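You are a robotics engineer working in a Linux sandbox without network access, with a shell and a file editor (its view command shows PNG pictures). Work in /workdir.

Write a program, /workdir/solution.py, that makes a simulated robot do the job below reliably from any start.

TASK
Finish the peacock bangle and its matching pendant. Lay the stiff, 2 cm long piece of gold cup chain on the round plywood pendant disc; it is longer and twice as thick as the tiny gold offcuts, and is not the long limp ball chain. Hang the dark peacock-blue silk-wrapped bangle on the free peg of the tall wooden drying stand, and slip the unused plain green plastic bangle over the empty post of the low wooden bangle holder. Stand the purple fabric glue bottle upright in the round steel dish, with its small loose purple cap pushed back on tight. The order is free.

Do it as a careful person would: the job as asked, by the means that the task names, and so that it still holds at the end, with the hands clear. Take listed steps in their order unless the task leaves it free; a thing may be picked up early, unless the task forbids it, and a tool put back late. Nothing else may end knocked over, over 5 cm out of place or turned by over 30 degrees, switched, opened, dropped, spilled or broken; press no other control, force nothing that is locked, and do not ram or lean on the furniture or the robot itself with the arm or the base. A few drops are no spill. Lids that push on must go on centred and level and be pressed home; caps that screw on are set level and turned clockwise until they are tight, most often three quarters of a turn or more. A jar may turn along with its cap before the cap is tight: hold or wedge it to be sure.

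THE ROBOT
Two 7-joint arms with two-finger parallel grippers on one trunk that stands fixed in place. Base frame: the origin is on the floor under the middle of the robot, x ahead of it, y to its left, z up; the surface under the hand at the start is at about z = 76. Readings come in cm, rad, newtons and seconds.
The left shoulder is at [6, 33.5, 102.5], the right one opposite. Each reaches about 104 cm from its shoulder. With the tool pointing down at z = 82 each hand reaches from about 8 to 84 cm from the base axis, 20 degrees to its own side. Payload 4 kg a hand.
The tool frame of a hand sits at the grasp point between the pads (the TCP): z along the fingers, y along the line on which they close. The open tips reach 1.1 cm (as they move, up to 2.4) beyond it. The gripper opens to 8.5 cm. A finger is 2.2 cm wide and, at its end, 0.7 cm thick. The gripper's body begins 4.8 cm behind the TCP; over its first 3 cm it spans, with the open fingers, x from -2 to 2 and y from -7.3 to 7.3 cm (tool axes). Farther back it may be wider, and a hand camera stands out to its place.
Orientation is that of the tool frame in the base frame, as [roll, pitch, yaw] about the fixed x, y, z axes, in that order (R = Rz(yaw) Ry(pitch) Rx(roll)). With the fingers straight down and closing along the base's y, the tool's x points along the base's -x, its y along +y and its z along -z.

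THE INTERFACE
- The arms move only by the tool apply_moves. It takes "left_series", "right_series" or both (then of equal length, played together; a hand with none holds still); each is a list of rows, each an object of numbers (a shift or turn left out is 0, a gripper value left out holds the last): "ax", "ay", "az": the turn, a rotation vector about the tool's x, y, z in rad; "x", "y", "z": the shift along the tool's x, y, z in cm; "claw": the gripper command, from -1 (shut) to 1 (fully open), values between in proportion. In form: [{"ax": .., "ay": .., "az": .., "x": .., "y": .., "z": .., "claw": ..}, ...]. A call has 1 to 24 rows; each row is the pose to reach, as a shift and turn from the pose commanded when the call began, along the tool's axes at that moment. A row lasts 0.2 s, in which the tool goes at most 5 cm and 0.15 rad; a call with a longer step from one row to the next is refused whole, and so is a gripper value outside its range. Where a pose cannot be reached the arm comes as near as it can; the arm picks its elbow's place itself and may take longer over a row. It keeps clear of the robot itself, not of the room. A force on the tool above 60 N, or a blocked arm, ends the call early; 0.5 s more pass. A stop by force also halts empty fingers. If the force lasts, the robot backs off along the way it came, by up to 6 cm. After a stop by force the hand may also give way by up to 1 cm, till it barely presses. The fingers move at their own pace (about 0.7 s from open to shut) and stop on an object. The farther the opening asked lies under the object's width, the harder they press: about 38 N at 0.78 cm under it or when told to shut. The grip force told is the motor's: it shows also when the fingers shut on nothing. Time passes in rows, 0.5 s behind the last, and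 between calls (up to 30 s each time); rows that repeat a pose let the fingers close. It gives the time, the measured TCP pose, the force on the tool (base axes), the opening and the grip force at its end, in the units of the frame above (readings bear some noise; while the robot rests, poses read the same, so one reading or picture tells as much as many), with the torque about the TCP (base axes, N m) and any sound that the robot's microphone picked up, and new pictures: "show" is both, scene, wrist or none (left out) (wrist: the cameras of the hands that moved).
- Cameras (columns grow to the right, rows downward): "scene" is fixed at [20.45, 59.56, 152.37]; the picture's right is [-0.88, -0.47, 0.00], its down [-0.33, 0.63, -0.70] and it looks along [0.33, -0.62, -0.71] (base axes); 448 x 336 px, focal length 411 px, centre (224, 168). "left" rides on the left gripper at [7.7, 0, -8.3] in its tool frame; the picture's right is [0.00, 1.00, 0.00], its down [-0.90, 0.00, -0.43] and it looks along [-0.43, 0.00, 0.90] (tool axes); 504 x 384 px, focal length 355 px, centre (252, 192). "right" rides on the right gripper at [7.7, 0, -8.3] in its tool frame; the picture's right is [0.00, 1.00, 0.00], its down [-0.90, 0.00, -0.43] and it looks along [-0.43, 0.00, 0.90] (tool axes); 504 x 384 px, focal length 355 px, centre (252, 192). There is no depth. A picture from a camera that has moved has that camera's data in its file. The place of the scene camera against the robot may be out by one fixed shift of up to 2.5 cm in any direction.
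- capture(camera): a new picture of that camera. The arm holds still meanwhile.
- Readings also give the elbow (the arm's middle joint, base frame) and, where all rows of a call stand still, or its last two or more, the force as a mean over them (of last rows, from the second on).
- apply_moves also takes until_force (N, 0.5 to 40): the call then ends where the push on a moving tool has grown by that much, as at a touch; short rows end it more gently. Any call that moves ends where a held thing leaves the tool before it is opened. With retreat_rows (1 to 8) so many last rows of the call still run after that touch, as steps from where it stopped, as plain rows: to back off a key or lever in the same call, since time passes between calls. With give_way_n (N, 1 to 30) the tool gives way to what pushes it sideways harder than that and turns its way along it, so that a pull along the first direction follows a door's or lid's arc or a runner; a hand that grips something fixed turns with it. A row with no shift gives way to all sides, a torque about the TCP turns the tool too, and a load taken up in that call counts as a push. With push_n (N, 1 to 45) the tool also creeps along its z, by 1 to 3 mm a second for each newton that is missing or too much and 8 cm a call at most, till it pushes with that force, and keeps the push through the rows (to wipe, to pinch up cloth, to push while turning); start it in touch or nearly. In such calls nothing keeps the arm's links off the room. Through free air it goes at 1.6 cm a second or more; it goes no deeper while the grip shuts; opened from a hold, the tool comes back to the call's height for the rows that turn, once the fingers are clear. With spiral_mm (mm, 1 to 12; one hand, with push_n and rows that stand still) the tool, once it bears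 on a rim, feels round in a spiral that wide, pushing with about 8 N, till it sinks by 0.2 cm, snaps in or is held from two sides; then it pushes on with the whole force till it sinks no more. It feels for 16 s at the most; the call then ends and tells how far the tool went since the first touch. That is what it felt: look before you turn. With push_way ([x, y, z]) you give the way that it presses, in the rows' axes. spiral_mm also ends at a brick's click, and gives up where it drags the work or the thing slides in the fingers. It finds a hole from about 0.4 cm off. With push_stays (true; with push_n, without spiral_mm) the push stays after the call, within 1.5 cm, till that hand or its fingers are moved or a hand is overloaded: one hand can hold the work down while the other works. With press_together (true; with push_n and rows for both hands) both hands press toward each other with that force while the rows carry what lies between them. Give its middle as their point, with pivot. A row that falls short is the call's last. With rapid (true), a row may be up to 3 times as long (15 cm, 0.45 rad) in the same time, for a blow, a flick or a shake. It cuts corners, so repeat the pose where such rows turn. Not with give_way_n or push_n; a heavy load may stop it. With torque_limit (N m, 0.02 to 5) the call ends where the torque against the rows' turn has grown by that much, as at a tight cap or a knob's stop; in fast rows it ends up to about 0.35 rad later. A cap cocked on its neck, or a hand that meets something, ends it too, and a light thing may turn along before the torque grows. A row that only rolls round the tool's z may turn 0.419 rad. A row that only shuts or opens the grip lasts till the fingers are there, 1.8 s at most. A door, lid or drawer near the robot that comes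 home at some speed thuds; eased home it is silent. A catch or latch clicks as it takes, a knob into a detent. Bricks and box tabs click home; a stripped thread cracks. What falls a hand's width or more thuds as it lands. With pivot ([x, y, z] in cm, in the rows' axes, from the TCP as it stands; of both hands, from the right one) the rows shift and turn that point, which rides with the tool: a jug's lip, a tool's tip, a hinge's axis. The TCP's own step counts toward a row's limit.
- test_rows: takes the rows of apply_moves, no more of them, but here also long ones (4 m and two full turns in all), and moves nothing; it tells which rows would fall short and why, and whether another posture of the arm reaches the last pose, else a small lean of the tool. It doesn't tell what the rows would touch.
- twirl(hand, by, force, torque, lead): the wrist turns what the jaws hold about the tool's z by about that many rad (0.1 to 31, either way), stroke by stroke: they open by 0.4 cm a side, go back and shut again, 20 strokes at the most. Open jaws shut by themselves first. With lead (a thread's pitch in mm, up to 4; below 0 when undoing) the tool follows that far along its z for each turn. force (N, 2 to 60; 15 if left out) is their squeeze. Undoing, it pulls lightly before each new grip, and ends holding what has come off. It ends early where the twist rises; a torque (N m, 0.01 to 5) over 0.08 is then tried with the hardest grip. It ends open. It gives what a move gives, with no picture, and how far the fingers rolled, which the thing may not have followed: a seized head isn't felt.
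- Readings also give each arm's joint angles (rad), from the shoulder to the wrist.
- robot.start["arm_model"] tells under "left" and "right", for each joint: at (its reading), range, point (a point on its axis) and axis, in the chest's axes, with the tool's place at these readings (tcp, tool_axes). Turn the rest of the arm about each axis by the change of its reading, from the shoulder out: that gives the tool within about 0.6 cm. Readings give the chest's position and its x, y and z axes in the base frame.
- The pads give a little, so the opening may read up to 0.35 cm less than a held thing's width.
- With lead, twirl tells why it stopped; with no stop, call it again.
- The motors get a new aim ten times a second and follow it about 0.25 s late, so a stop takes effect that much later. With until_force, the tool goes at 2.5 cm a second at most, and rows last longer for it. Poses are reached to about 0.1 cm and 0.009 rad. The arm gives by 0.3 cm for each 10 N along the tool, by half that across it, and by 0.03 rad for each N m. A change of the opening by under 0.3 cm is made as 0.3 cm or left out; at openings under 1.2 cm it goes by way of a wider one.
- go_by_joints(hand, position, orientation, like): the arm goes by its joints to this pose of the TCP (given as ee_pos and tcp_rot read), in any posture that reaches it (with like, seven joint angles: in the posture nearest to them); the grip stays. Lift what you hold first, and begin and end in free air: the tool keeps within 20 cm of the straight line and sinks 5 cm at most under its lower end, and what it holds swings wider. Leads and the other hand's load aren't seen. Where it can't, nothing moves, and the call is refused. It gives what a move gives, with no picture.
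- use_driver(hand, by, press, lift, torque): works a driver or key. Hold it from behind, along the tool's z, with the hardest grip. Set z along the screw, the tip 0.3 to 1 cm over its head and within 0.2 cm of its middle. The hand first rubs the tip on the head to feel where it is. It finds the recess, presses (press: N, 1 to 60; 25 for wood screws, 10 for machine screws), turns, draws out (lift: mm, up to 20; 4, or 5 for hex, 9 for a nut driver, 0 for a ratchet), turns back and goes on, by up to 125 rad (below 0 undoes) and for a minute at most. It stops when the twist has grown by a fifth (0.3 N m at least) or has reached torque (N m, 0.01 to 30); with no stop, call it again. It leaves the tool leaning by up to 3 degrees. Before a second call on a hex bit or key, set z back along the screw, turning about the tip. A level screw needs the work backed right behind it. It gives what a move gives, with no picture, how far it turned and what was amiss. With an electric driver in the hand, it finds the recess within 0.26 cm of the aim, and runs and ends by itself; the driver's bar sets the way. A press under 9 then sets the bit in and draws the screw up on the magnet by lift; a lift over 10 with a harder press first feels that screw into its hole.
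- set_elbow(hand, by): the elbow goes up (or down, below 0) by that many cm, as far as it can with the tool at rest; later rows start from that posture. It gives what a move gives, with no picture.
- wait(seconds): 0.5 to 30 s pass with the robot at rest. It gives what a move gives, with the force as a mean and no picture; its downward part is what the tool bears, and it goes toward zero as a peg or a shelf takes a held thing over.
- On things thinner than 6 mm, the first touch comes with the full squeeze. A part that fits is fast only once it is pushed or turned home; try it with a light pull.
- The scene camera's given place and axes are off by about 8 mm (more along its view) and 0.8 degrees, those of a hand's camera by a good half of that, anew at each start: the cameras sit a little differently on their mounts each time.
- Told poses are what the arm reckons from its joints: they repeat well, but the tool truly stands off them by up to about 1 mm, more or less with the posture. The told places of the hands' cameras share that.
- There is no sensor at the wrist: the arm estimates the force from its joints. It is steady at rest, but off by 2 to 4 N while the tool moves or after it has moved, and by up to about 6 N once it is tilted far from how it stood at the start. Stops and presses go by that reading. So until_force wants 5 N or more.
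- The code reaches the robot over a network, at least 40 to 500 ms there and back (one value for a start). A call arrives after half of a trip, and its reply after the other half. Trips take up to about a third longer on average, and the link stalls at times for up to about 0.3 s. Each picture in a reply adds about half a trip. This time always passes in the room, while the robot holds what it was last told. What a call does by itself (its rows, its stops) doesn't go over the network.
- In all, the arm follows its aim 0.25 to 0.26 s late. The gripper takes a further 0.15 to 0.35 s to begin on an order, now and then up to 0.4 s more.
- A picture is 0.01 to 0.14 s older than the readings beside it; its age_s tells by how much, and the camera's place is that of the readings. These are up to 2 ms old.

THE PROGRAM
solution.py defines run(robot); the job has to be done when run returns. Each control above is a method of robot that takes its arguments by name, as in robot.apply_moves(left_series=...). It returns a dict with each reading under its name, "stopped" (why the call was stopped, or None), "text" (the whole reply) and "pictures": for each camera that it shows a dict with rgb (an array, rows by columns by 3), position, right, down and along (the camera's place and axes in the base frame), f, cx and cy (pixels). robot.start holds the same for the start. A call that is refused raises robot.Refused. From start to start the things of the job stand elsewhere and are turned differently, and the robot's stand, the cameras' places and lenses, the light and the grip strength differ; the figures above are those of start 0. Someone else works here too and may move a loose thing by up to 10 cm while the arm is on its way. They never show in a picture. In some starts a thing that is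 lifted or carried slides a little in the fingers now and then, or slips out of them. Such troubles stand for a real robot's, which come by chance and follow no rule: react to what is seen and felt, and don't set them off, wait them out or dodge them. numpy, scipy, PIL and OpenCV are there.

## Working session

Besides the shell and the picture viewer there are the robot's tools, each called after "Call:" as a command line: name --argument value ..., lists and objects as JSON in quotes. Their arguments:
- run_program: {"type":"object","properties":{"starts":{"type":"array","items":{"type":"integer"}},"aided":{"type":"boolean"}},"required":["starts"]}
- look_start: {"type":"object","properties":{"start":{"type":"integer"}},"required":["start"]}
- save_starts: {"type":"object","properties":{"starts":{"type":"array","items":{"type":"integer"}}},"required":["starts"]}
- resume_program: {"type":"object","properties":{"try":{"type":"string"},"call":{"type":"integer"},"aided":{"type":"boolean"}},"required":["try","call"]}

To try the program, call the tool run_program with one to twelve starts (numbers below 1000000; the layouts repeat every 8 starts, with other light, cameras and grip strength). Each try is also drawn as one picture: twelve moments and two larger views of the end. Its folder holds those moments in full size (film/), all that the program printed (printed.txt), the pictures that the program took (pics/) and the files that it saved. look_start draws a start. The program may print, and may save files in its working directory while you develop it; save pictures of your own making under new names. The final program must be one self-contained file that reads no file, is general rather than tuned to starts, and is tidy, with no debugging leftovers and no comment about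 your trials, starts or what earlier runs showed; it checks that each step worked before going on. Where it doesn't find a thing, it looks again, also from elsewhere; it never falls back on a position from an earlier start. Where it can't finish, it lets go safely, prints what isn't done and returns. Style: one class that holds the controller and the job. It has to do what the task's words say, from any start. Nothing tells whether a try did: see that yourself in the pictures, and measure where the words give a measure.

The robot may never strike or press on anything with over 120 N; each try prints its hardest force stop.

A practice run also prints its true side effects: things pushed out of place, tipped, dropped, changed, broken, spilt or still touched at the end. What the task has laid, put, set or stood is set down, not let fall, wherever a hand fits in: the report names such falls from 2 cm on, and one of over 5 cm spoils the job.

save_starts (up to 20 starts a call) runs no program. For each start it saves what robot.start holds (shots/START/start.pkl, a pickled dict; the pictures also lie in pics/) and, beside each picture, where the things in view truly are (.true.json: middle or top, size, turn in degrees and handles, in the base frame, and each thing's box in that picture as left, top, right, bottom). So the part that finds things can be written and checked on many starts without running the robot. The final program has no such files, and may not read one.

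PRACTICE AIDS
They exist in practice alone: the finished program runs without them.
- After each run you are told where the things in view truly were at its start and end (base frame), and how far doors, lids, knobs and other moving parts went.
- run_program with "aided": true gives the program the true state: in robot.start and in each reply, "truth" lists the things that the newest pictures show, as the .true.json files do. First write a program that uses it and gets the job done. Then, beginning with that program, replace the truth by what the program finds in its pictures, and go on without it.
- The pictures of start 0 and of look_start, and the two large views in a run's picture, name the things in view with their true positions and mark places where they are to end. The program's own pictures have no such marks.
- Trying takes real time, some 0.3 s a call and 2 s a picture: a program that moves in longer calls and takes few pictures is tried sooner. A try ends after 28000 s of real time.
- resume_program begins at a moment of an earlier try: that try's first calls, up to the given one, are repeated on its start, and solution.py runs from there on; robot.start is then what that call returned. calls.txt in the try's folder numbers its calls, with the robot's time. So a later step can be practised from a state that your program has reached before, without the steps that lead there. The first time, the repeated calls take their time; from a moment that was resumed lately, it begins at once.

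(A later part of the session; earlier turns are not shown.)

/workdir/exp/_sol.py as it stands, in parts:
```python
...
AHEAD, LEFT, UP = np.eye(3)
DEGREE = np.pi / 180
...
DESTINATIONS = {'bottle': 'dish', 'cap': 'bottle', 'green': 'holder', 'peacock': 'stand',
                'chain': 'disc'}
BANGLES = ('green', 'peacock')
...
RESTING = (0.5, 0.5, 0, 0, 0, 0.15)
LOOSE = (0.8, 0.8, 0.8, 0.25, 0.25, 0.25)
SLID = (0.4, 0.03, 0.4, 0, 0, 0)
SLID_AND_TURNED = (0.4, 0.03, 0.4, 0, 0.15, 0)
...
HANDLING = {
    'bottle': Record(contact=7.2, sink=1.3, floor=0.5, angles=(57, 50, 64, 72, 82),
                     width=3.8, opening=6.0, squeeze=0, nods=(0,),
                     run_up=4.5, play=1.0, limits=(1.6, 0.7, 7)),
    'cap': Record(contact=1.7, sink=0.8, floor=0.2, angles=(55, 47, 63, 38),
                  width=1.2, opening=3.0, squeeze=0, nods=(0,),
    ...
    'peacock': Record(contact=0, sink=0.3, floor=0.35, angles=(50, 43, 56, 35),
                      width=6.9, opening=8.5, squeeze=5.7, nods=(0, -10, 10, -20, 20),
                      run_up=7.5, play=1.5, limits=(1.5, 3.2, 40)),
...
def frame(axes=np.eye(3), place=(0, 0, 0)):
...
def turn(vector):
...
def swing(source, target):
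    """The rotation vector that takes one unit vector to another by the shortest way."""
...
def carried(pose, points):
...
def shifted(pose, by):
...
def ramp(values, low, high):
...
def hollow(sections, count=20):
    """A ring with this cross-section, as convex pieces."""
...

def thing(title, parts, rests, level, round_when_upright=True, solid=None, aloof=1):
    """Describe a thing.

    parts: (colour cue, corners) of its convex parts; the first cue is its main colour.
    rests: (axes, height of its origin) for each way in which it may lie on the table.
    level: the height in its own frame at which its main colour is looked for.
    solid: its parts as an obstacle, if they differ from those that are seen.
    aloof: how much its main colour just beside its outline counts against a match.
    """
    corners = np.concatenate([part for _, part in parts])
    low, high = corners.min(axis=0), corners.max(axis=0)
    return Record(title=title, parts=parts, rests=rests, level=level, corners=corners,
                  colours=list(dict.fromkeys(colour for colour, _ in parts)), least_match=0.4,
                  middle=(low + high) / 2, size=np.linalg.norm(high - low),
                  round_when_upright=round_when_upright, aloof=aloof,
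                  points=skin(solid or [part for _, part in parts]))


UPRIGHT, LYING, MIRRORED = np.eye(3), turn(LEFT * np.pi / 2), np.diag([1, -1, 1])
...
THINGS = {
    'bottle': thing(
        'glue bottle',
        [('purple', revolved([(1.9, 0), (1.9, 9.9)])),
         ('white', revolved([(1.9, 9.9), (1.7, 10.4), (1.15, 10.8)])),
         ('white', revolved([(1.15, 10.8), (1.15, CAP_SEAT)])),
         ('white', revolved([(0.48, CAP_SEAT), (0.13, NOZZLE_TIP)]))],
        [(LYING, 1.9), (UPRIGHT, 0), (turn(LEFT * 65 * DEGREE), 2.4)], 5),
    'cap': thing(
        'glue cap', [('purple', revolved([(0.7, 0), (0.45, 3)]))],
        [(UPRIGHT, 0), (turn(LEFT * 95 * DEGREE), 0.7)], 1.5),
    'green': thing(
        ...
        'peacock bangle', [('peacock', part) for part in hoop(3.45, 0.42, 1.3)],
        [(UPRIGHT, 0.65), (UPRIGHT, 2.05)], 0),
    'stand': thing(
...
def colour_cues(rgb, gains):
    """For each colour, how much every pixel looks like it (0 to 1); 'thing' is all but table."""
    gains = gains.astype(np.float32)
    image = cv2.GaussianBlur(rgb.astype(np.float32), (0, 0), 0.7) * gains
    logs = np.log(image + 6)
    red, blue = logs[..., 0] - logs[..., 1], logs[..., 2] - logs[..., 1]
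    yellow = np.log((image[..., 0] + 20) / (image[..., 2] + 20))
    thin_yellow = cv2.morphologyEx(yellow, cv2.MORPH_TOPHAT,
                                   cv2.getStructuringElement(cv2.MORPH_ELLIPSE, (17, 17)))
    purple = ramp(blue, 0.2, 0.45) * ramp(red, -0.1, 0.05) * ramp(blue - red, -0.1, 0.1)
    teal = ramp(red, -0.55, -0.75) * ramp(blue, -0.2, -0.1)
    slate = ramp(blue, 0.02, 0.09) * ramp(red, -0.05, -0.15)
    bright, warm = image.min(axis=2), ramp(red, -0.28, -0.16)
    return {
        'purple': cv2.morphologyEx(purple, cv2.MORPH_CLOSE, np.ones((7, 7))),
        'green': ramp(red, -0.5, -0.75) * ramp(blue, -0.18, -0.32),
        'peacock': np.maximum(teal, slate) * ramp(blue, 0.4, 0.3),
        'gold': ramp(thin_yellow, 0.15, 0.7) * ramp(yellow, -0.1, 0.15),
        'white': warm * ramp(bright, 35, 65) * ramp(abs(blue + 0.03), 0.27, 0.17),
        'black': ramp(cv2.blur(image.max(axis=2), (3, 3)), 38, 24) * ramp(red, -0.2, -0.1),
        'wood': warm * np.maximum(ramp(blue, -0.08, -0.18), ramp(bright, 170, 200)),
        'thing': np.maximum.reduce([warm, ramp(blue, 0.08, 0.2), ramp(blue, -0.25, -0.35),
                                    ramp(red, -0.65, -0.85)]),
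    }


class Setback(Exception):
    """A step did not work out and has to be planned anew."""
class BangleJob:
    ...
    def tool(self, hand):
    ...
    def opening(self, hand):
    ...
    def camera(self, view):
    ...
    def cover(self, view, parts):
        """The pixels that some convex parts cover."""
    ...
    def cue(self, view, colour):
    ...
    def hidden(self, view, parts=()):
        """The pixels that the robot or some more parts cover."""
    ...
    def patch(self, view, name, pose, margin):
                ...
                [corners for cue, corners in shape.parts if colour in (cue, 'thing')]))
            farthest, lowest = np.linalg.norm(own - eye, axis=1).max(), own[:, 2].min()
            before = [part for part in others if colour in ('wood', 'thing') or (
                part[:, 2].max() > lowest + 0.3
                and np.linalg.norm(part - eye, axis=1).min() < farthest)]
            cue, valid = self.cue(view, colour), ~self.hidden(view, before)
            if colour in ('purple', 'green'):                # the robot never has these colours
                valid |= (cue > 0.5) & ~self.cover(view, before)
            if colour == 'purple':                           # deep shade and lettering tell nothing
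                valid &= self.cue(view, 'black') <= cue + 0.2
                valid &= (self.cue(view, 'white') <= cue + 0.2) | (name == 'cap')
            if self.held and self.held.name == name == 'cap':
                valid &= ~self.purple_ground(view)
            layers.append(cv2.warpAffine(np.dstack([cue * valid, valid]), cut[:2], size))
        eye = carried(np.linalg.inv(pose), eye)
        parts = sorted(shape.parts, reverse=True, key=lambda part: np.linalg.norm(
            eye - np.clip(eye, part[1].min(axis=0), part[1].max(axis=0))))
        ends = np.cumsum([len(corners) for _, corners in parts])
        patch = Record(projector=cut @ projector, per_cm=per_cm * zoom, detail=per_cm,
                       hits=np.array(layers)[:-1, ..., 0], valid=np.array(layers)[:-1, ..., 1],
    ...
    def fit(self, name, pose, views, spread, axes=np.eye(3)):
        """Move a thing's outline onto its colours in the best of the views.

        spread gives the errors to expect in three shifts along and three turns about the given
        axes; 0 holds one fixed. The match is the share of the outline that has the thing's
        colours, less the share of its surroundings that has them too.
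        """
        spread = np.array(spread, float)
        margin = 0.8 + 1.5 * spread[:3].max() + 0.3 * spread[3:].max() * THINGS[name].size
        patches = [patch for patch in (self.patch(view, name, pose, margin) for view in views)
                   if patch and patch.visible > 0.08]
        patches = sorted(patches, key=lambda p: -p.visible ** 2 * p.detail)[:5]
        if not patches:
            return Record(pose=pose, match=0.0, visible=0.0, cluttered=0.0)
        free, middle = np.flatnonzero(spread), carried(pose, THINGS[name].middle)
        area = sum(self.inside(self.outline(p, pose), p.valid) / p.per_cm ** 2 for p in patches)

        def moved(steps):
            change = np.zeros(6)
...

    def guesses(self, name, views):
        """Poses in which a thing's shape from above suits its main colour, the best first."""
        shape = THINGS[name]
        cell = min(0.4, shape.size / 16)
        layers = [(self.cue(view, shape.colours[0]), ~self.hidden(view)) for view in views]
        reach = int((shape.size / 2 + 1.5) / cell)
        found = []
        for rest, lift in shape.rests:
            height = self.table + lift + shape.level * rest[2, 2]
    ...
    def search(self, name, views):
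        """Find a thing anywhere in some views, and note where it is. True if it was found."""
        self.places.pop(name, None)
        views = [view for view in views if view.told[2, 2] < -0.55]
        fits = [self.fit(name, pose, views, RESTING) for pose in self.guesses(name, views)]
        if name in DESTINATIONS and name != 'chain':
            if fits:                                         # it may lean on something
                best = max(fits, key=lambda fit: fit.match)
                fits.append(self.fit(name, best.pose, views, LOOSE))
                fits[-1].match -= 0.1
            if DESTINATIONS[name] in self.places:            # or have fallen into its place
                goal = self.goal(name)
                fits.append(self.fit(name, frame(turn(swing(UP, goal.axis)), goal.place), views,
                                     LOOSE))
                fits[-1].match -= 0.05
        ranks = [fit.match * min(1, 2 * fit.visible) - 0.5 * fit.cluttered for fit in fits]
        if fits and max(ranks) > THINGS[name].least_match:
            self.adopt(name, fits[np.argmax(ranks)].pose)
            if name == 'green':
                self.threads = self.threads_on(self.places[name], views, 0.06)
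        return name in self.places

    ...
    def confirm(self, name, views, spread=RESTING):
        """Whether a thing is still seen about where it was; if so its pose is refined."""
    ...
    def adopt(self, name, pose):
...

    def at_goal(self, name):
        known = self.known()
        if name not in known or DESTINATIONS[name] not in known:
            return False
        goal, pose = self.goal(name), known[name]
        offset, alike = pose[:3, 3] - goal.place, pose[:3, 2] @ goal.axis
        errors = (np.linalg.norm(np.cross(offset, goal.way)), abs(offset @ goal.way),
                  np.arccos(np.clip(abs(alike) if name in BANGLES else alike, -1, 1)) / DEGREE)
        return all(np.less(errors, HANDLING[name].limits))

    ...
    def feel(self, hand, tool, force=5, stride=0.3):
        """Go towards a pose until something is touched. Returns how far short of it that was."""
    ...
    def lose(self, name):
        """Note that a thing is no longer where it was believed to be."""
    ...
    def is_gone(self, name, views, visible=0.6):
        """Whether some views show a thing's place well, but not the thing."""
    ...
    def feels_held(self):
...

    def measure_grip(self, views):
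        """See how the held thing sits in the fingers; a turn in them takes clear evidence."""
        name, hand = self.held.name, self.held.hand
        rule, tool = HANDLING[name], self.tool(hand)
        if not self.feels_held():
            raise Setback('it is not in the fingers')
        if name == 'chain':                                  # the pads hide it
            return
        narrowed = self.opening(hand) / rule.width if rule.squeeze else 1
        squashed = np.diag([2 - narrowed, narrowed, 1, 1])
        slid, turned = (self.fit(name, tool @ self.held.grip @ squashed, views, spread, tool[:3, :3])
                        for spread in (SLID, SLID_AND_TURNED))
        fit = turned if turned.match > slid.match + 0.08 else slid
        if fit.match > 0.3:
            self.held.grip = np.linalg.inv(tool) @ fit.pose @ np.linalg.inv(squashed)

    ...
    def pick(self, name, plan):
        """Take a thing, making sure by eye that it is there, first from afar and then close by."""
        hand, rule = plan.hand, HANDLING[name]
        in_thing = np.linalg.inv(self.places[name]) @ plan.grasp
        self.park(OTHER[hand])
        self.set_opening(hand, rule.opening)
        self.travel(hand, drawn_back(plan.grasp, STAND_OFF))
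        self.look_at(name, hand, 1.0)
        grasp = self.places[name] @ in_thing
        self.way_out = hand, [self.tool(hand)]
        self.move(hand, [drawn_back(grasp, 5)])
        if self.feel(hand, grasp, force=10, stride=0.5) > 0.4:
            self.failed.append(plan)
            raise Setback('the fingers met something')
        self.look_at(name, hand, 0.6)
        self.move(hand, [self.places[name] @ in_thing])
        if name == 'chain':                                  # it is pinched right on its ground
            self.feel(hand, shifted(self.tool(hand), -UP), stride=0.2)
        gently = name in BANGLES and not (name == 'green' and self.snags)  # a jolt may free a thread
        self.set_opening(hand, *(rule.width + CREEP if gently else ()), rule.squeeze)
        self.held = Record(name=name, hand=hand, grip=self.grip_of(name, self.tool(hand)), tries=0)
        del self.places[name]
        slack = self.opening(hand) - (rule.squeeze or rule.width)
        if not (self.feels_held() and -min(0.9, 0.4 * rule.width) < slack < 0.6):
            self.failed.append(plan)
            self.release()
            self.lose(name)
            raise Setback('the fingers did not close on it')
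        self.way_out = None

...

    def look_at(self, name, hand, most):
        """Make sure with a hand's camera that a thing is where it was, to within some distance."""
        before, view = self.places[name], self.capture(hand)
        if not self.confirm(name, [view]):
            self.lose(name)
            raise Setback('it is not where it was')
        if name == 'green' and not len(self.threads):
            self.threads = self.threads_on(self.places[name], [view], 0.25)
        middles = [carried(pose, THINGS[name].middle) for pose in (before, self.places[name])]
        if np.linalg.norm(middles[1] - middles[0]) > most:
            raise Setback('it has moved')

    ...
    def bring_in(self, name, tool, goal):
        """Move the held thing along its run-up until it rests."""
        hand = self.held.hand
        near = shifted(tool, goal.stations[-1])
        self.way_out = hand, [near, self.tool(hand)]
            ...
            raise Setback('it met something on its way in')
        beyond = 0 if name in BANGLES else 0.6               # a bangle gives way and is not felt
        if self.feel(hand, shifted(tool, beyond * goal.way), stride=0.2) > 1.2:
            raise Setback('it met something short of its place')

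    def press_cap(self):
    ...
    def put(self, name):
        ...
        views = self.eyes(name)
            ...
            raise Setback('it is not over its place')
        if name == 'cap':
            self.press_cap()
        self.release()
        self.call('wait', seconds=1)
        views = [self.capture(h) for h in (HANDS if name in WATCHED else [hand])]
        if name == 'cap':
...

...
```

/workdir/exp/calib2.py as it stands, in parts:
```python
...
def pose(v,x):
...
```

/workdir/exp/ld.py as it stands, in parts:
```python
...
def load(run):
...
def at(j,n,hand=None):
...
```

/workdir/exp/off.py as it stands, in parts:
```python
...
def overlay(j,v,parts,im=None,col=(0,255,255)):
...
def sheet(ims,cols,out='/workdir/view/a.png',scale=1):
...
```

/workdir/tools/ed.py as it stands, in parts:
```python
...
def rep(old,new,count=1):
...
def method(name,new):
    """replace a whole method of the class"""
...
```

View /workdir/view/a.png

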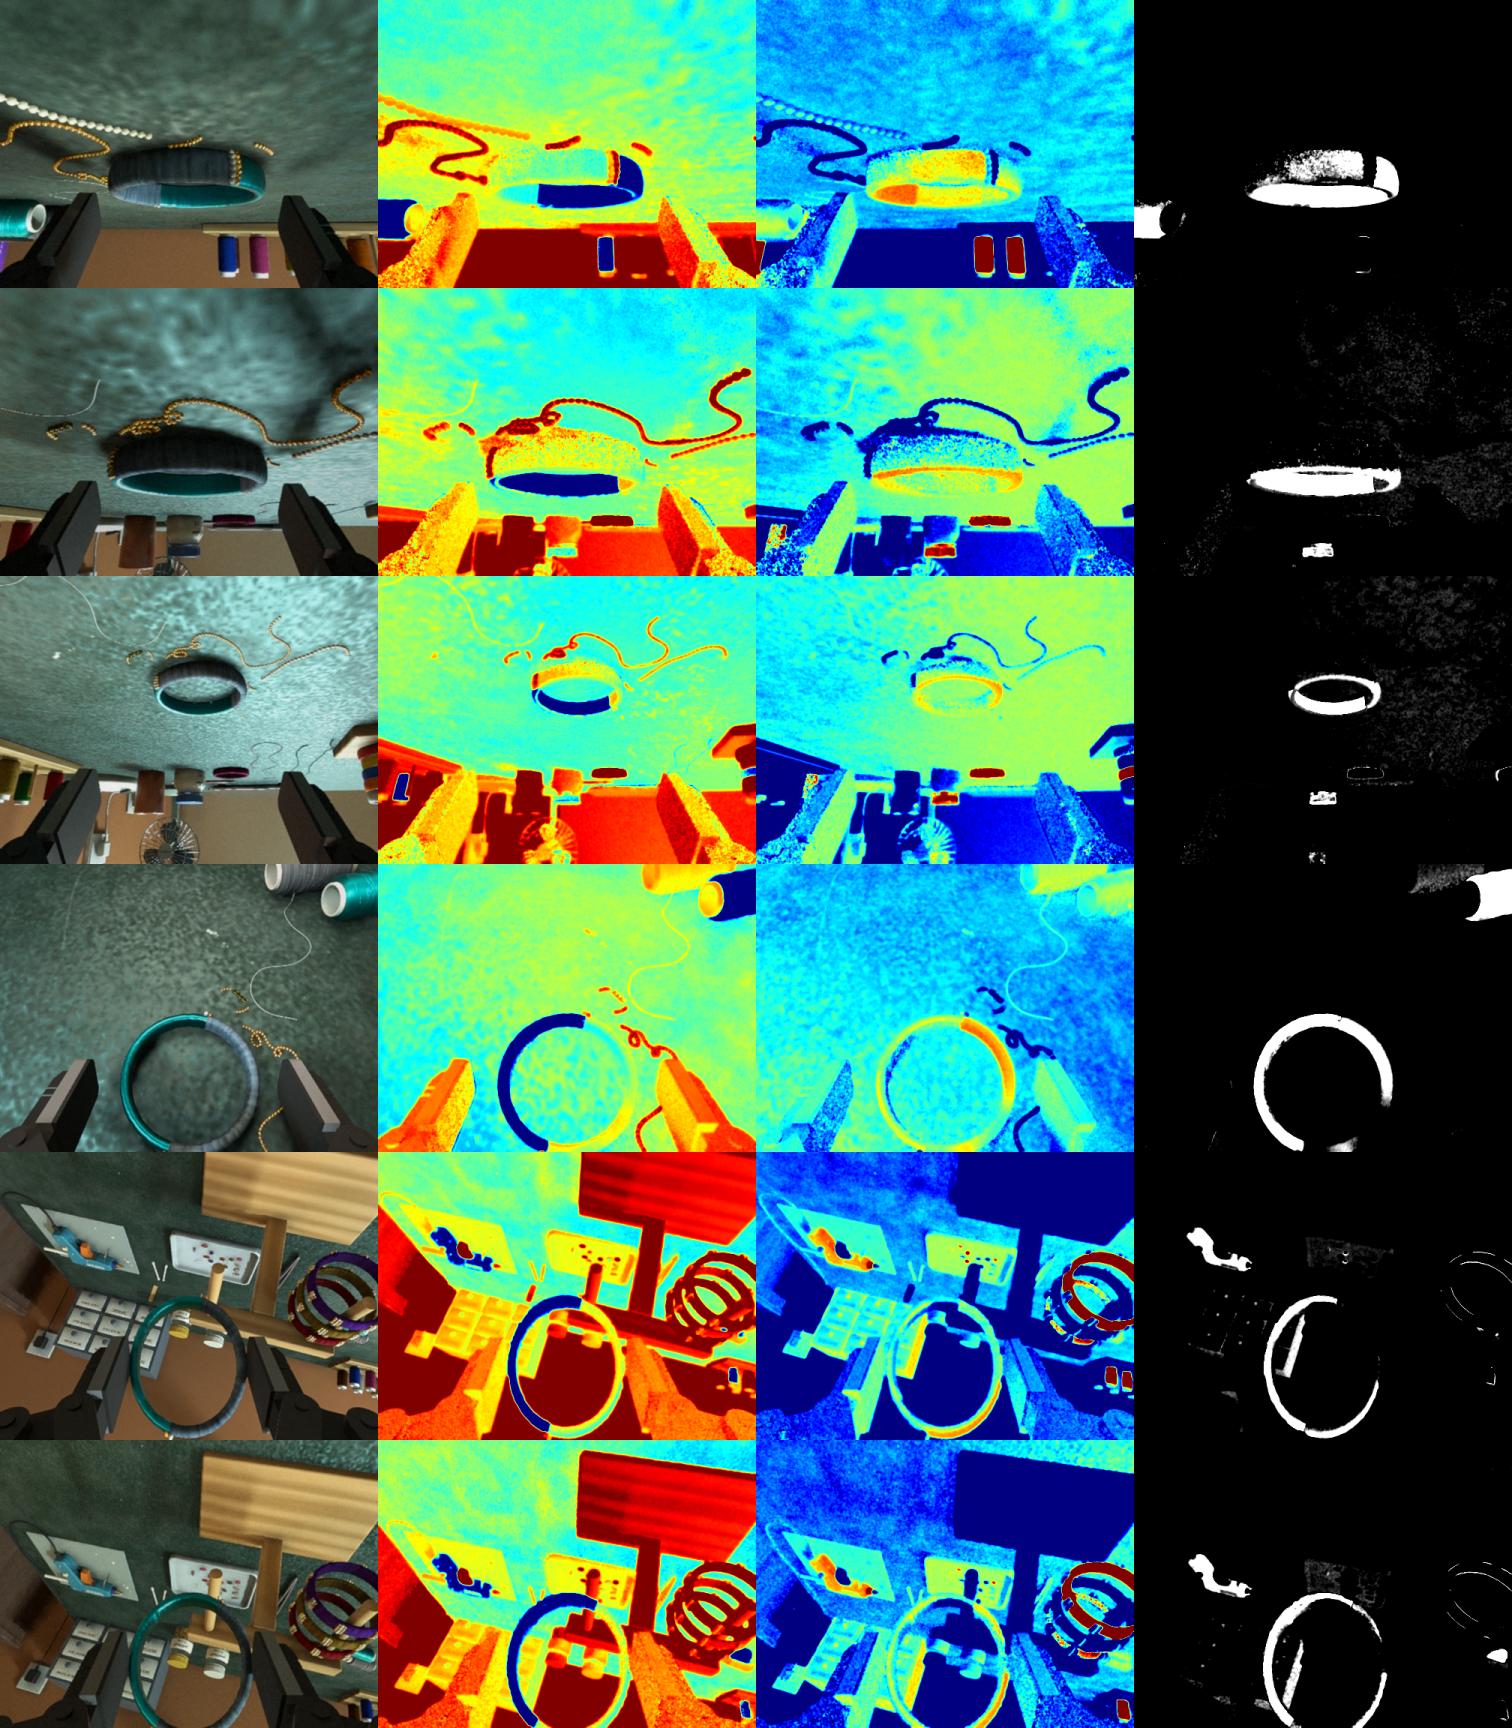

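```bash
cd /workdir; cat > exp/pk2.py <<'EOF'
from ld import *
rng=np.random.default_rng(0)
for d in sorted(glob.glob('/workdir/runs/01[39]*/dev.pkl')):
    run=d.split('/')[-2]; j=load(run)
    ns=sorted({int(f.split('/')[-1][:3]) for f in glob.glob('/workdir/runs/%s/fits/*peacock*'%run)})
    P0=None; out=[]
    for n in ns:
        v=at(j,n)
        if j.held and j.held.name=='peacock':
            h=j.held.hand; T=j.tool(h); nar=j.opening(h)/6.9
            f=[j.fit('peacock',T@j.held.grip@np.diag([s,nar,1,1]),[v],SLID,T[:3,:3]) for s in (2-nar,1)]
            out.append('H%d %.2f/%.2f v%.1f'%(n,f[0].match,f[1].match,f[1].visible)); continue
        P=j.places.get('peacock')
        if P is None: continue
        if P[2,3]>80:
            f=j.fit('peacock',P,[v],LOOSE); out.append('P%d %.2f v%.1f'%(n,f.match,f.visible)); continue
        P0=P if P0 is None else P0
        f=j.fit('peacock',shifted(P0,[0.3,-0.3,0]),[v],RESTING[:5]+(0,))
        if f.visible>0.2: out.append('%d e%.2f m%.2f v%.1f'%(n,np.linalg.norm(f.pose[:3,3]-P0[:3,3]),f.match,f.visible))
    print(run,' | '.join(out[:7]+['..']+out[7:][-5:]))
EOF
cd exp; python3 pk2.py
cd ..; python3 - <<'EOF'
import sys; sys.path.insert(0,'tools')
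from ed import *
rep("""        'black': ramp(cv2.blur(image.max(axis=2), (3, 3)), 38, 24) * ramp(red, -0.2, -0.1),
""","""        'black': ramp(light, 38, 24) * ramp(red, -0.2, -0.1),
        'grey': ramp(light, 75, 55) * ramp(abs(red + 0.07), 0.27, 0.17),
""")
rep("""    bright, warm = image.min(axis=2), ramp(red, -0.28, -0.16)
""","""    bright, light = image.min(axis=2), cv2.blur(image.max(axis=2), (3, 3))
    warm = ramp(red, -0.28, -0.16)
""")
rep("""            if colour == 'purple':                           # deep shade and lettering tell nothing
                valid &= self.cue(view, 'black') <= cue + 0.2
                valid &= (self.cue(view, 'white') <= cue + 0.2) | (name == 'cap')
""","""            for vague in shape.vague if colour == shape.colours[0] else ():
                valid &= self.cue(view, vague) <= cue + 0.2
""")
rep("def thing(title, parts, rests, level, round_when_upright=True, solid=None, aloof=1):","def thing(title, parts, rests, level, round_when_upright=True, solid=None, aloof=1, vague=()):")
rep("""    aloof: how much its main colour just beside its outline counts against a match.
""","""    aloof: how much its main colour just beside its outline counts against a match.
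    vague: colours that shade or lettering give its main colour; they count neither way.
""")
rep("round_when_upright=round_when_upright, aloof=aloof,","round_when_upright=round_when_upright, aloof=aloof, vague=vague,")
rep("(turn(LEFT * 65 * DEGREE), 2.4)], 5),","(turn(LEFT * 65 * DEGREE), 2.4)], 5,\n        vague=('black', 'white')),")
rep("(turn(LEFT * 95 * DEGREE), 0.7)], 1.5),","(turn(LEFT * 95 * DEGREE), 0.7)], 1.5, vague=('black',)),")
rep("[(UPRIGHT, 0.65), (UPRIGHT, 2.05)], 0),","[(UPRIGHT, 0.65), (UPRIGHT, 2.05)], 0, vague=('grey',)),")
EOF
echo; cd exp; python3 pk2.py
```

```text
013_start10 201 e0.16 m0.66 v1.0 | 204 e0.16 m0.54 v1.0 | H208 0.52/0.57 v0.9 | H213 0.34/0.35 v0.9 | H215 0.37/0.35 v0.9 | H219 0.36/0.36 v0.9 | P223 0.51 v1.0 | ..
013_start12 168 e0.22 m0.65 v1.0 | 173 e0.09 m0.59 v1.0 | 199 e0.07 m0.46 v1.0 | 202 e0.10 m0.52 v1.0 | 332 e0.34 m0.64 v0.4 | 341 e0.15 m0.72 v1.0 | 344 e0.11 m0.75 v0.8 | .. | P510 0.00 v0.0 | P513 0.00 v0.0 | P518 0.00 v0.0 | P521 0.00 v0.0 | P524 0.00 v0.0
013_start9 270 e0.17 m0.71 v1.0 | 273 e0.21 m0.64 v0.9 | H277 0.54/0.58 v0.9 | H282 0.42/0.43 v0.9 | H284 0.34/0.38 v0.9 | H288 0.35/0.38 v0.9 | P292 0.57 v1.0 | ..
019_start12 198 e0.35 m0.61 v0.4 | 207 e0.15 m0.73 v1.0 | 210 e0.16 m0.71 v0.8 | H218 0.31/0.36 v0.7 | H220 0.37/0.39 v0.7 | H224 0.36/0.37 v0.7 | P228 0.56 v0.9 | .. | P260 0.73 v0.8 | P282 0.65 v0.8
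019_start16 193 e0.28 m0.63 v0.4 | 204 e0.14 m0.66 v1.0 | 207 e1.00 m0.62 v1.0 | 216 e0.21 m0.42 v1.0 | 219 e1.96 m0.48 v1.0 | 227 e0.14 m0.66 v1.0 | 232 e0.19 m0.67 v1.0 | .. | H393 0.68/0.71 v0.9 | H395 0.70/0.72 v0.9 | H399 0.65/0.67 v0.7 | P403 0.71 v0.8 | P407 0.78 v0.8
019_start19 364 e0.02 m0.73 v1.0 | 367 e0.08 m0.62 v0.9 | H375 0.31/0.35 v0.9 | H377 0.31/0.34 v0.9 | H381 0.34/0.34 v0.9 | P385 0.55 v1.0 | P417 0.74 v0.8 | .. | P709 0.68 v0.8 | P956 0.69 v0.8
019_start21 202 e0.05 m0.73 v1.0 | 205 e0.03 m0.61 v1.0 | 226 e0.10 m0.70 v1.0 | 229 e0.12 m0.61 v1.0 | H237 0.37/0.38 v0.9 | H239 0.37/0.38 v0.9 | H243 0.35/0.37 v0.9 | .. | P247 0.58 v0.9 | P278 0.80 v0.8 | P300 0.73 v0.8
019_start22 191 e0.08 m0.66 v1.0 | 194 e0.06 m0.53 v0.8 | H202 0.30/0.31 v0.7 | H204 0.26/0.27 v0.7 | H208 0.34/0.34 v0.8 | P212 0.53 v0.9 | P233 0.00 v0.0 | .. | P237 0.00 v0.0 | P240 0.00 v0.0 | P268 0.70 v0.8 | P291 0.67 v0.8
019_start9 203 e0.04 m0.74 v1.0 | 206 e0.12 m0.66 v0.9 | H214 0.37/0.38 v0.9 | H216 0.35/0.35 v0.9 | H218 0.36/0.39 v0.9 | H222 0.35/0.39 v0.9 | P226 0.55 v0.9 | .. | P231 0.00 v0.0 | P235 0.00 v0.0 | P238 0.00 v0.0 | P268 0.80 v0.8 | P292 0.76 v0.8

013_start10 201 e0.18 m0.69 v1.0 | 204 e0.18 m0.59 v0.9 | H208 0.53/0.59 v0.9 | H213 0.47/0.51 v0.6 | H215 0.49/0.51 v0.6 | H219 0.51/0.55 v0.6 | P223 0.70 v0.7 | ..
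013_start12 168 e0.18 m0.69 v0.9 | 173 e0.09 m0.63 v0.9 | 199 e0.07 m0.50 v0.9 | 202 e0.08 m0.58 v0.9 | 332 e0.13 m0.66 v0.4 | 341 e0.05 m0.76 v0.9 | 344 e0.06 m0.80 v0.7 | .. | P510 0.00 v0.0 | P513 0.00 v0.0 | P518 0.00 v0.0 | P521 0.00 v0.0 | P524 0.00 v0.0
013_start9 270 e0.17 m0.73 v1.0 | 273 e0.22 m0.66 v0.9 | H277 0.55/0.61 v0.9 | H282 0.51/0.56 v0.7 | H284 0.45/0.50 v0.7 | H288 0.45/0.52 v0.7 | P292 0.68 v0.8 | ..
019_start12 198 e0.17 m0.63 v0.4 | 207 e0.13 m0.75 v1.0 | 210 e0.16 m0.74 v0.7 | H218 0.40/0.46 v0.6 | H220 0.51/0.54 v0.5 | H224 0.49/0.50 v0.6 | P228 0.67 v0.8 | .. | P260 0.77 v0.8 | P282 0.69 v0.8
019_start16 193 e0.28 m0.63 v0.4 | 204 e0.20 m0.75 v0.9 | 207 e0.33 m0.71 v0.8 | 216 e0.16 m0.61 v0.7 | 219 e0.54 m0.73 v0.5 | 227 e0.38 m0.76 v0.8 | 232 e0.27 m0.77 v0.8 | .. | H393 0.75/0.79 v0.8 | H395 0.79/0.80 v0.8 | H399 0.76/0.77 v0.6 | P403 0.76 v0.8 | P407 0.80 v0.8
019_start19 364 e0.12 m0.76 v0.9 | 367 e0.10 m0.69 v0.8 | H375 0.44/0.52 v0.6 | H377 0.45/0.52 v0.6 | H381 0.49/0.56 v0.6 | P385 0.70 v0.8 | P417 0.77 v0.8 | .. | P709 0.74 v0.7 | P956 0.75 v0.7
019_start21 202 e0.07 m0.76 v1.0 | 205 e0.10 m0.66 v0.9 | 226 e0.11 m0.73 v0.9 | 229 e0.13 m0.65 v0.9 | H237 0.50/0.56 v0.6 | H239 0.49/0.55 v0.6 | H243 0.48/0.57 v0.6 | .. | P247 0.71 v0.8 | P278 0.81 v0.7 | P300 0.77 v0.7
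019_start22 191 e0.10 m0.70 v1.0 | 194 e0.08 m0.59 v0.7 | H202 0.41/0.46 v0.6 | H204 0.37/0.43 v0.6 | H208 0.48/0.56 v0.5 | P212 0.69 v0.7 | P233 0.00 v0.0 | .. | P237 0.00 v0.0 | P240 0.00 v0.0 | P268 0.79 v0.7 | P291 0.76 v0.7
019_start9 203 e0.03 m0.76 v1.0 | 206 e0.09 m0.69 v0.9 | H214 0.48/0.51 v0.7 | H216 0.46/0.49 v0.6 | H218 0.46/0.55 v0.7 | H222 0.48/0.54 v0.7 | P226 0.64 v0.8 | .. | P231 0.00 v0.0 | P235 0.00 v0.0 | P238 0.00 v0.0 | P268 0.84 v0.8 | P292 0.78 v0.8
```

```bash
cd /workdir; cat tools/ed.py; python3 - <<'EOF'
import sys; sys.path.insert(0,'tools')
from ed import *
rep("width=6.9, opening=8.5, squeeze=5.7,","width=6.9, opening=8.5, squeeze=4.8,")
rep("""        spread = np.array(spread, float)
        margin =""","""        spread = np.array(spread, float)
        if THINGS[name].round_when_upright:
            spread[3:] *= abs(pose[:3, 2] @ axes) < 0.99
        margin =""")
rep("""    def guesses(self, name, views):""","""    def plainest_fit(self, name, pose, views, spreads, axes=np.eye(3)):
        \"\"\"The best of some fits with ever more freedom; a freer one has to match clearly better.\"\"\"
        fits = [self.fit(name, pose, views, spread, axes) for spread in spreads]
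        return fits[np.argmax([fit.match - 0.08 * rank for rank, fit in enumerate(fits)])]

    def guesses(self, name, views):""")
rep("""                fits.append(self.fit(name, frame(turn(swing(UP, goal.axis)), goal.place), views,
                                     LOOSE))
""","""                pose = frame(turn(swing(UP, goal.axis)), goal.place)
                fits.append(self.plainest_fit(name, pose, views, (RESTING, LOOSE)))
""")
method('confirm','''    def confirm(self, name, views, spreads=(RESTING,)):
        """Whether a thing is still seen about where it was; if so its pose is refined."""
        fit = self.plainest_fit(name, self.places[name], views, spreads)
        if fit.match < THINGS[name].least_match or fit.visible < 0.1:
            return False
        self.adopt(name, fit.pose)
        return True
''')
method('measure_grip','''    def measure_grip(self, views):
        """See how the held thing sits in the fingers."""
        name, hand = self.held.name, self.held.hand
        rule, tool = HANDLING[name], self.tool(hand)
        if not self.feels_held():
            raise Setback('it is not in the fingers')
        if name == 'chain':                                  # the pads hide it
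            return
        squashed = np.diag([1, self.opening(hand) / rule.width if rule.squeeze else 1, 1, 1])
        fit = self.plainest_fit(name, tool @ self.held.grip @ squashed, views,
                                (SLID, SLID_AND_TURNED), tool[:3, :3])
        if fit.match > 0.3:
            self.held.grip = np.linalg.inv(tool) @ fit.pose @ np.linalg.inv(squashed)
''')
rep("self.look_at(name, hand, 1.0)","self.look_at(name, hand)")
rep("self.look_at(name, hand, 0.6)","self.look_at(name, hand)")
rep("def look_at(self, name, hand, most):\n        \"\"\"Make sure with a hand's camera that a thing is where it was, to within some distance.\"\"\"","def look_at(self, name, hand):\n        \"\"\"Make sure with a hand's camera that a thing is still where it was.\"\"\"")
rep("middles[1] - middles[0]) > most:","middles[1] - middles[0]) > 1:")
rep("""        beyond = 0 if name in BANGLES else 0.6               # a bangle gives way and is not felt
        if self.feel(hand, shifted(tool, beyond * goal.way), stride=0.2) > 1.2:
            raise Setback('it met something short of its place')
""","""        beyond = 0 if name in BANGLES else 1                 # a bangle gives way and is not felt
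        self.feel(hand, shifted(tool, beyond * goal.way), stride=0.2)
""")
rep("""        if name == 'cap':
            self.capped = not self.is_gone(name, views, 0.3)
        if name == 'cap' or not self.confirm(name, views, RESTING if name == 'chain' else LOOSE):
            self.lose(name)
""","""        self.places[name] = self.settled(name)
        if name == 'cap':
            self.capped = not self.is_gone(name, views, 0.3)
        if name == 'cap' or not self.confirm(name, views, (RESTING, LOOSE)):
            self.lose(name)
""")
rep("""    def at_goal(self, name):""","""    def settled(self, name):
        \"\"\"The pose to which a thing sinks and rights itself when it is let go at its goal.\"\"\"
        goal, pose = self.goal(name), self.places[name]
        axis = goal.axis * np.sign(goal.axis @ pose[:3, 2])
        return frame(turn(swing(pose[:3, 2], axis)) @ pose[:3, :3], [*pose[:2, 3], goal.place[2]])

    def at_goal(self, name):""")
EOF
cat > exp/af.py <<'EOF'
from ld import *
import re
for d in sorted(glob.glob('/workdir/runs/01[39]*/dev.pkl')):
    run=d.split('/')[-2]; j=load(run); L=open('/workdir/runs/%s/log.txt'%run).read().split('\n'); out=[]; seen={}
    for i,l in enumerate(L):
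        if '== release' in l:
            m=[x for x in L[i:i+8] if ' FIT ' in x]
            if not m: continue
            n=int(m[0].split()[0]); name=m[0].split()[3]
            if name not in DESTINATIONS or seen.get(name,0)>1: continue
            seen[name]=seen.get(name,0)+1
            views=[at(j,p['n']) for p in j.pics if n-1<=p['n']<=n]
            if name not in j.places or j.held: continue
            if not j.at_goal(name): continue
            P=j.settled(name); f=[j.fit(name,P,views,s) for s in (RESTING,LOOSE)]
            g=j.goal(name)
            out.append('%s%d %.2f/%.2f v%.1f off%s'%(name[:3],n,f[0].match,f[1].match,f[0].visible,(f[0].pose[:3,3]-g.place)[:2].round(1)))
    print(run,' | '.join(out))
EOF
cd exp; python3 af.py
```

```text
import glob
def rep(old,new,count=1):
    hits=[f for f in sorted(glob.glob('/workdir/src/*.py')) if old in open(f).read()]
    assert len(hits)==1,(hits,old[:60])
    s=open(hits[0]).read(); assert s.count(old)==count,(s.count(old),old[:60])
    open(hits[0],'w').write(s.replace(old,new))
def method(name,new):
    """replace a whole method of the class"""
    import re
    for f in sorted(glob.glob('/workdir/src/[0-9]*.py')):
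        s=open(f).read(); m=re.search(r'^    def %s\(.*?(?=^    def |^    @|^    # ---|^def |\Z)'%name,s,re.S|re.M)
        if m:
            tail=m.group(0)[len(m.group(0).rstrip('\n')):]
            open(f,'w').write(s[:m.start()]+(new.strip('\n')+tail if new.strip() else '')+s[m.end():]); return
    raise KeyError(name)
013_start10 bot112 0.97/0.97 v0.5 off[-0.1  0. ] | cap160 0.83/0.83 v0.6 off[0.  0.1] | gre192 0.52/0.60 v0.8 off[0.1 0.2] | pea223 0.57/0.70 v0.7 off[-0.8 -0. ] | cha248 0.67/0.68 v1.0 off[-0.1 -0. ]
013_start12 bot111 0.95/0.96 v0.5 off[ 0.1 -0. ] | gre318 0.49/0.57 v0.8 off[-0.2  0.2] | pea392 0.80/0.87 v0.7 off[ 1.1 -0.1] | cha415 0.58/0.60 v1.0 off[-0.  -0.2]
013_start9 bot102 0.97/0.96 v0.5 off[0.  0.1] | gre261 0.52/0.59 v0.8 off[0.2 0.1] | pea292 0.57/0.68 v0.8 off[-0.3  0.1] | cha317 0.59/0.57 v1.0 off[-0.1 -0.2] | bot351 0.97/0.96 v0.5 off[ 0.1 -0.1] | cap608 0.86/0.86 v0.6 off[-0.4  0.1]
019_start12 bot101 0.94/0.94 v0.5 off[ 0.6 -0.2] | cap151 0.71/0.74 v0.6 off[ 0.1 -0.2] | gre183 0.48/0.58 v0.8 off[-0.1  0. ] | pea228 0.60/0.65 v0.8 off[-0.4  0.1] | cha252 0.55/0.56 v1.0 off[ 0.1 -0.1]
019_start16 bot100 0.96/0.96 v0.6 off[-0.  0.] | cap148 0.74/0.74 v0.5 off[0.1 0.2] | gre180 0.48/0.59 v0.8 off[0.1 0.1] | cha291 0.54/0.57 v1.0 off[ 0.  -0.2] | pea403 0.63/0.75 v0.8 off[ 1.5 -0.1]
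019_start19 bot101 0.97/0.91 v0.5 off[-0.   0.1] | bot139 0.97/0.92 v0.5 off[-0.1 -0. ] | gre356 0.51/0.59 v0.8 off[-0.1  0. ] | pea385 0.57/0.70 v0.8 off[-1.1 -0. ] | cha409 0.53/0.51 v1.0 off[0. 0.] | cap949 0.80/0.82 v0.6 off[ 0.  -0.1]
019_start21 bot101 0.96/0.98 v0.5 off[-0.1 -0.1] | cap150 0.80/0.81 v0.6 off[ 0.3 -0.1] | gre182 0.52/0.62 v0.8 off[-0.1  0.2] | pea247 0.56/0.70 v0.8 off[-0.9  0.2] | cha271 0.57/0.57 v1.0 off[0. 0.]
019_start22 bot101 0.94/0.94 v0.6 off[-0.1  0.1] | cap153 0.77/0.79 v0.6 off[0.1 0.1] | gre183 0.51/0.60 v0.8 off[0.1 0.5] | pea212 0.48/0.68 v0.8 off[-0.   0.2] | cha263 0.59/0.57 v1.0 off[0.1 0. ]
019_start9 bot101 0.96/0.96 v0.5 off[0.1 0.1] | cap150 0.73/0.74 v0.5 off[0.1 0.1] | gre181 0.50/0.60 v0.8 off[0.1 0.1] | pea226 0.55/0.64 v0.8 off[-0.3  0.1] | cha261 0.59/0.60 v1.0 off[-0.  0.]
```

```bash
cd /workdir/exp; cat > af2.py <<'EOF'
from ld import *
ims=[]
for run,n,name in (('019_start19',356,'green'),('019_start19',385,'peacock'),('019_start22',212,'peacock')):
    j=load(run); v=at(j,n); P=j.settled(name); f=[j.fit(name,P,[v],s) for s in (RESTING,LOOSE)]
    im=None
    for F,c in zip(f,((0,0,255),(0,255,255))): im=overlay(j,v,[carried(F.pose,p) for _,p in THINGS[name].parts],im,c); print(name,F.pose[:3,3],F.pose[:3,2],F.match)
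    ims.append((im,cv2.cvtColor(np.uint8(255*j.cue(v,THINGS[name].colours[0])),cv2.COLOR_GRAY2BGR)))
sheet([i[0] for i in ims]+[i[1] for i in ims],3)
EOF
python3 af2.py
```

```text
green [47.22 30.93 77.98] [0. 0. 1.] 0.5062911642888912
green [47.36 31.25 77.07] [-0.12 -0.18  0.98] 0.5915812240703023
peacock [ 48.43 -30.43  89.98] [-1.   -0.03  0.  ] 0.5688955293503719
peacock [ 49.74 -30.57  89.35] [-0.93  0.05  0.35] 0.7011773489335953
peacock [ 54.49 -35.6   90.02] [-0.99 -0.1  -0.  ] 0.48205176838147856
peacock [ 55.65 -35.57  89.55] [-0.95  0.03  0.31] 0.6793926366388716
```

View /workdir/view/a.png

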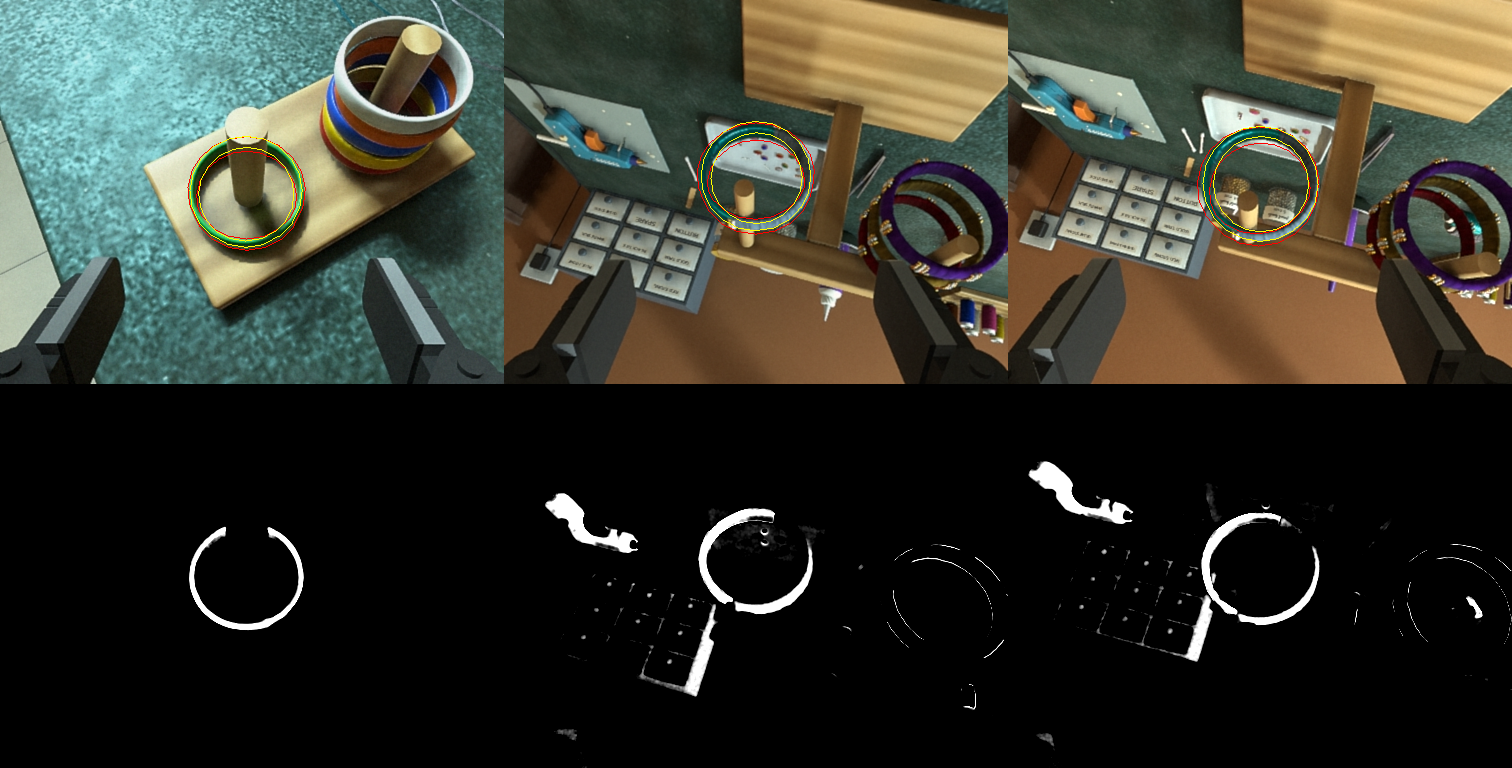

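```bash
cd /workdir/exp; cat > cs.py <<'EOF'
from ld import *
import re,itertools
def section(R,wall,width,ch):
    # inner face flat-ish, outer face domed
    return [(R-wall,-width/2*ch[0]),(R-wall,width/2*ch[0]),(R-wall/2,width/2),(R-wall/2,-width/2),(R,width/2*ch[1]),(R,-width/2*ch[1])]
for name,R0 in (('green',3.4),('peacock',3.45)):
    data=[]
    for run in ('019_start9','019_start12','019_start19','019_start21','019_start22','019_start16'):
        j=load(run)
        ns=sorted({int(f.split('/')[-1][:3]) for f in glob.glob('/workdir/runs/%s/fits/*%s*'%(run,name))})
        k=0
        for n in ns:
            v=at(j,n)
            if j.held or name not in j.places or j.places[name][2,3]>77.2: continue
            P=j.places[name].copy(); f=j.fit(name,P,[v],RESTING)
            if f.visible<0.7: continue
            cue=j.cue(v,name); valid=~j.hidden(v)
            if name=='peacock': valid&=j.cue(v,'grey')<=cue+0.2
            data.append((j,v,f.pose,(2*cue-1)*valid,j.camera(v))); k+=1
            if k==2: break
    def score(R,wall,width,ch):
        parts=hollow(section(R,wall,width,ch),32); s=0
        for j,v,P,W,C in data:
            P=P.copy(); P[2,3]=j.table+width/2
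            d=np.linalg.norm(C[:3,3]-P[:3,3])
            s+=max(W[j.cover(v,[carried(shifted(P,[dx,dy,0]),p) for p in parts])].sum() for dx,dy in ((0,0),(.06,0),(-.06,0),(0,.06),(0,-.06)))*(d/355)**2
        return s/len(data)
    res=[(score(R,w,h,ch),R,w,h,ch) for R in (R0-.05,R0,R0+.05) for w in (0.25,0.32,0.4) for h in (1.0,1.15,1.3) for ch in ((1,1),(1,.5),(.5,.5))]
    res.sort(reverse=True); print(name,len(data))
    for r in res[:6]: print(np.round(r[0],2),r[1:])
    print('now',score(R0,0.35 if name=='green' else .42,1.2 if name=='green' else 1.3,(1,1)))
EOF
time python3 cs.py
```

```text
green 12
10.51 (3.4499999999999997, 0.4, 1.0, (1, 0.5))
10.27 (3.4, 0.4, 1.15, (0.5, 0.5))
10.23 (3.4, 0.4, 1.3, (0.5, 0.5))
10.17 (3.4, 0.32, 1.0, (1, 1))
10.15 (3.4499999999999997, 0.4, 1.15, (1, 0.5))
10.07 (3.4499999999999997, 0.4, 1.0, (0.5, 0.5))
now 9.653933228926919
peacock 12
8.29 (3.45, 0.4, 1.15, (1, 0.5))
8.28 (3.4000000000000004, 0.32, 1.15, (1, 1))
8.22 (3.4000000000000004, 0.32, 1.0, (1, 1))
8.19 (3.4000000000000004, 0.32, 1.3, (1, 0.5))
8.18 (3.45, 0.4, 1.3, (1, 0.5))
8.16 (3.45, 0.32, 1.15, (1, 0.5))
now 6.739919335037405
real	0m10.024s
user	0m9.991s
sys	0m0.195s
```

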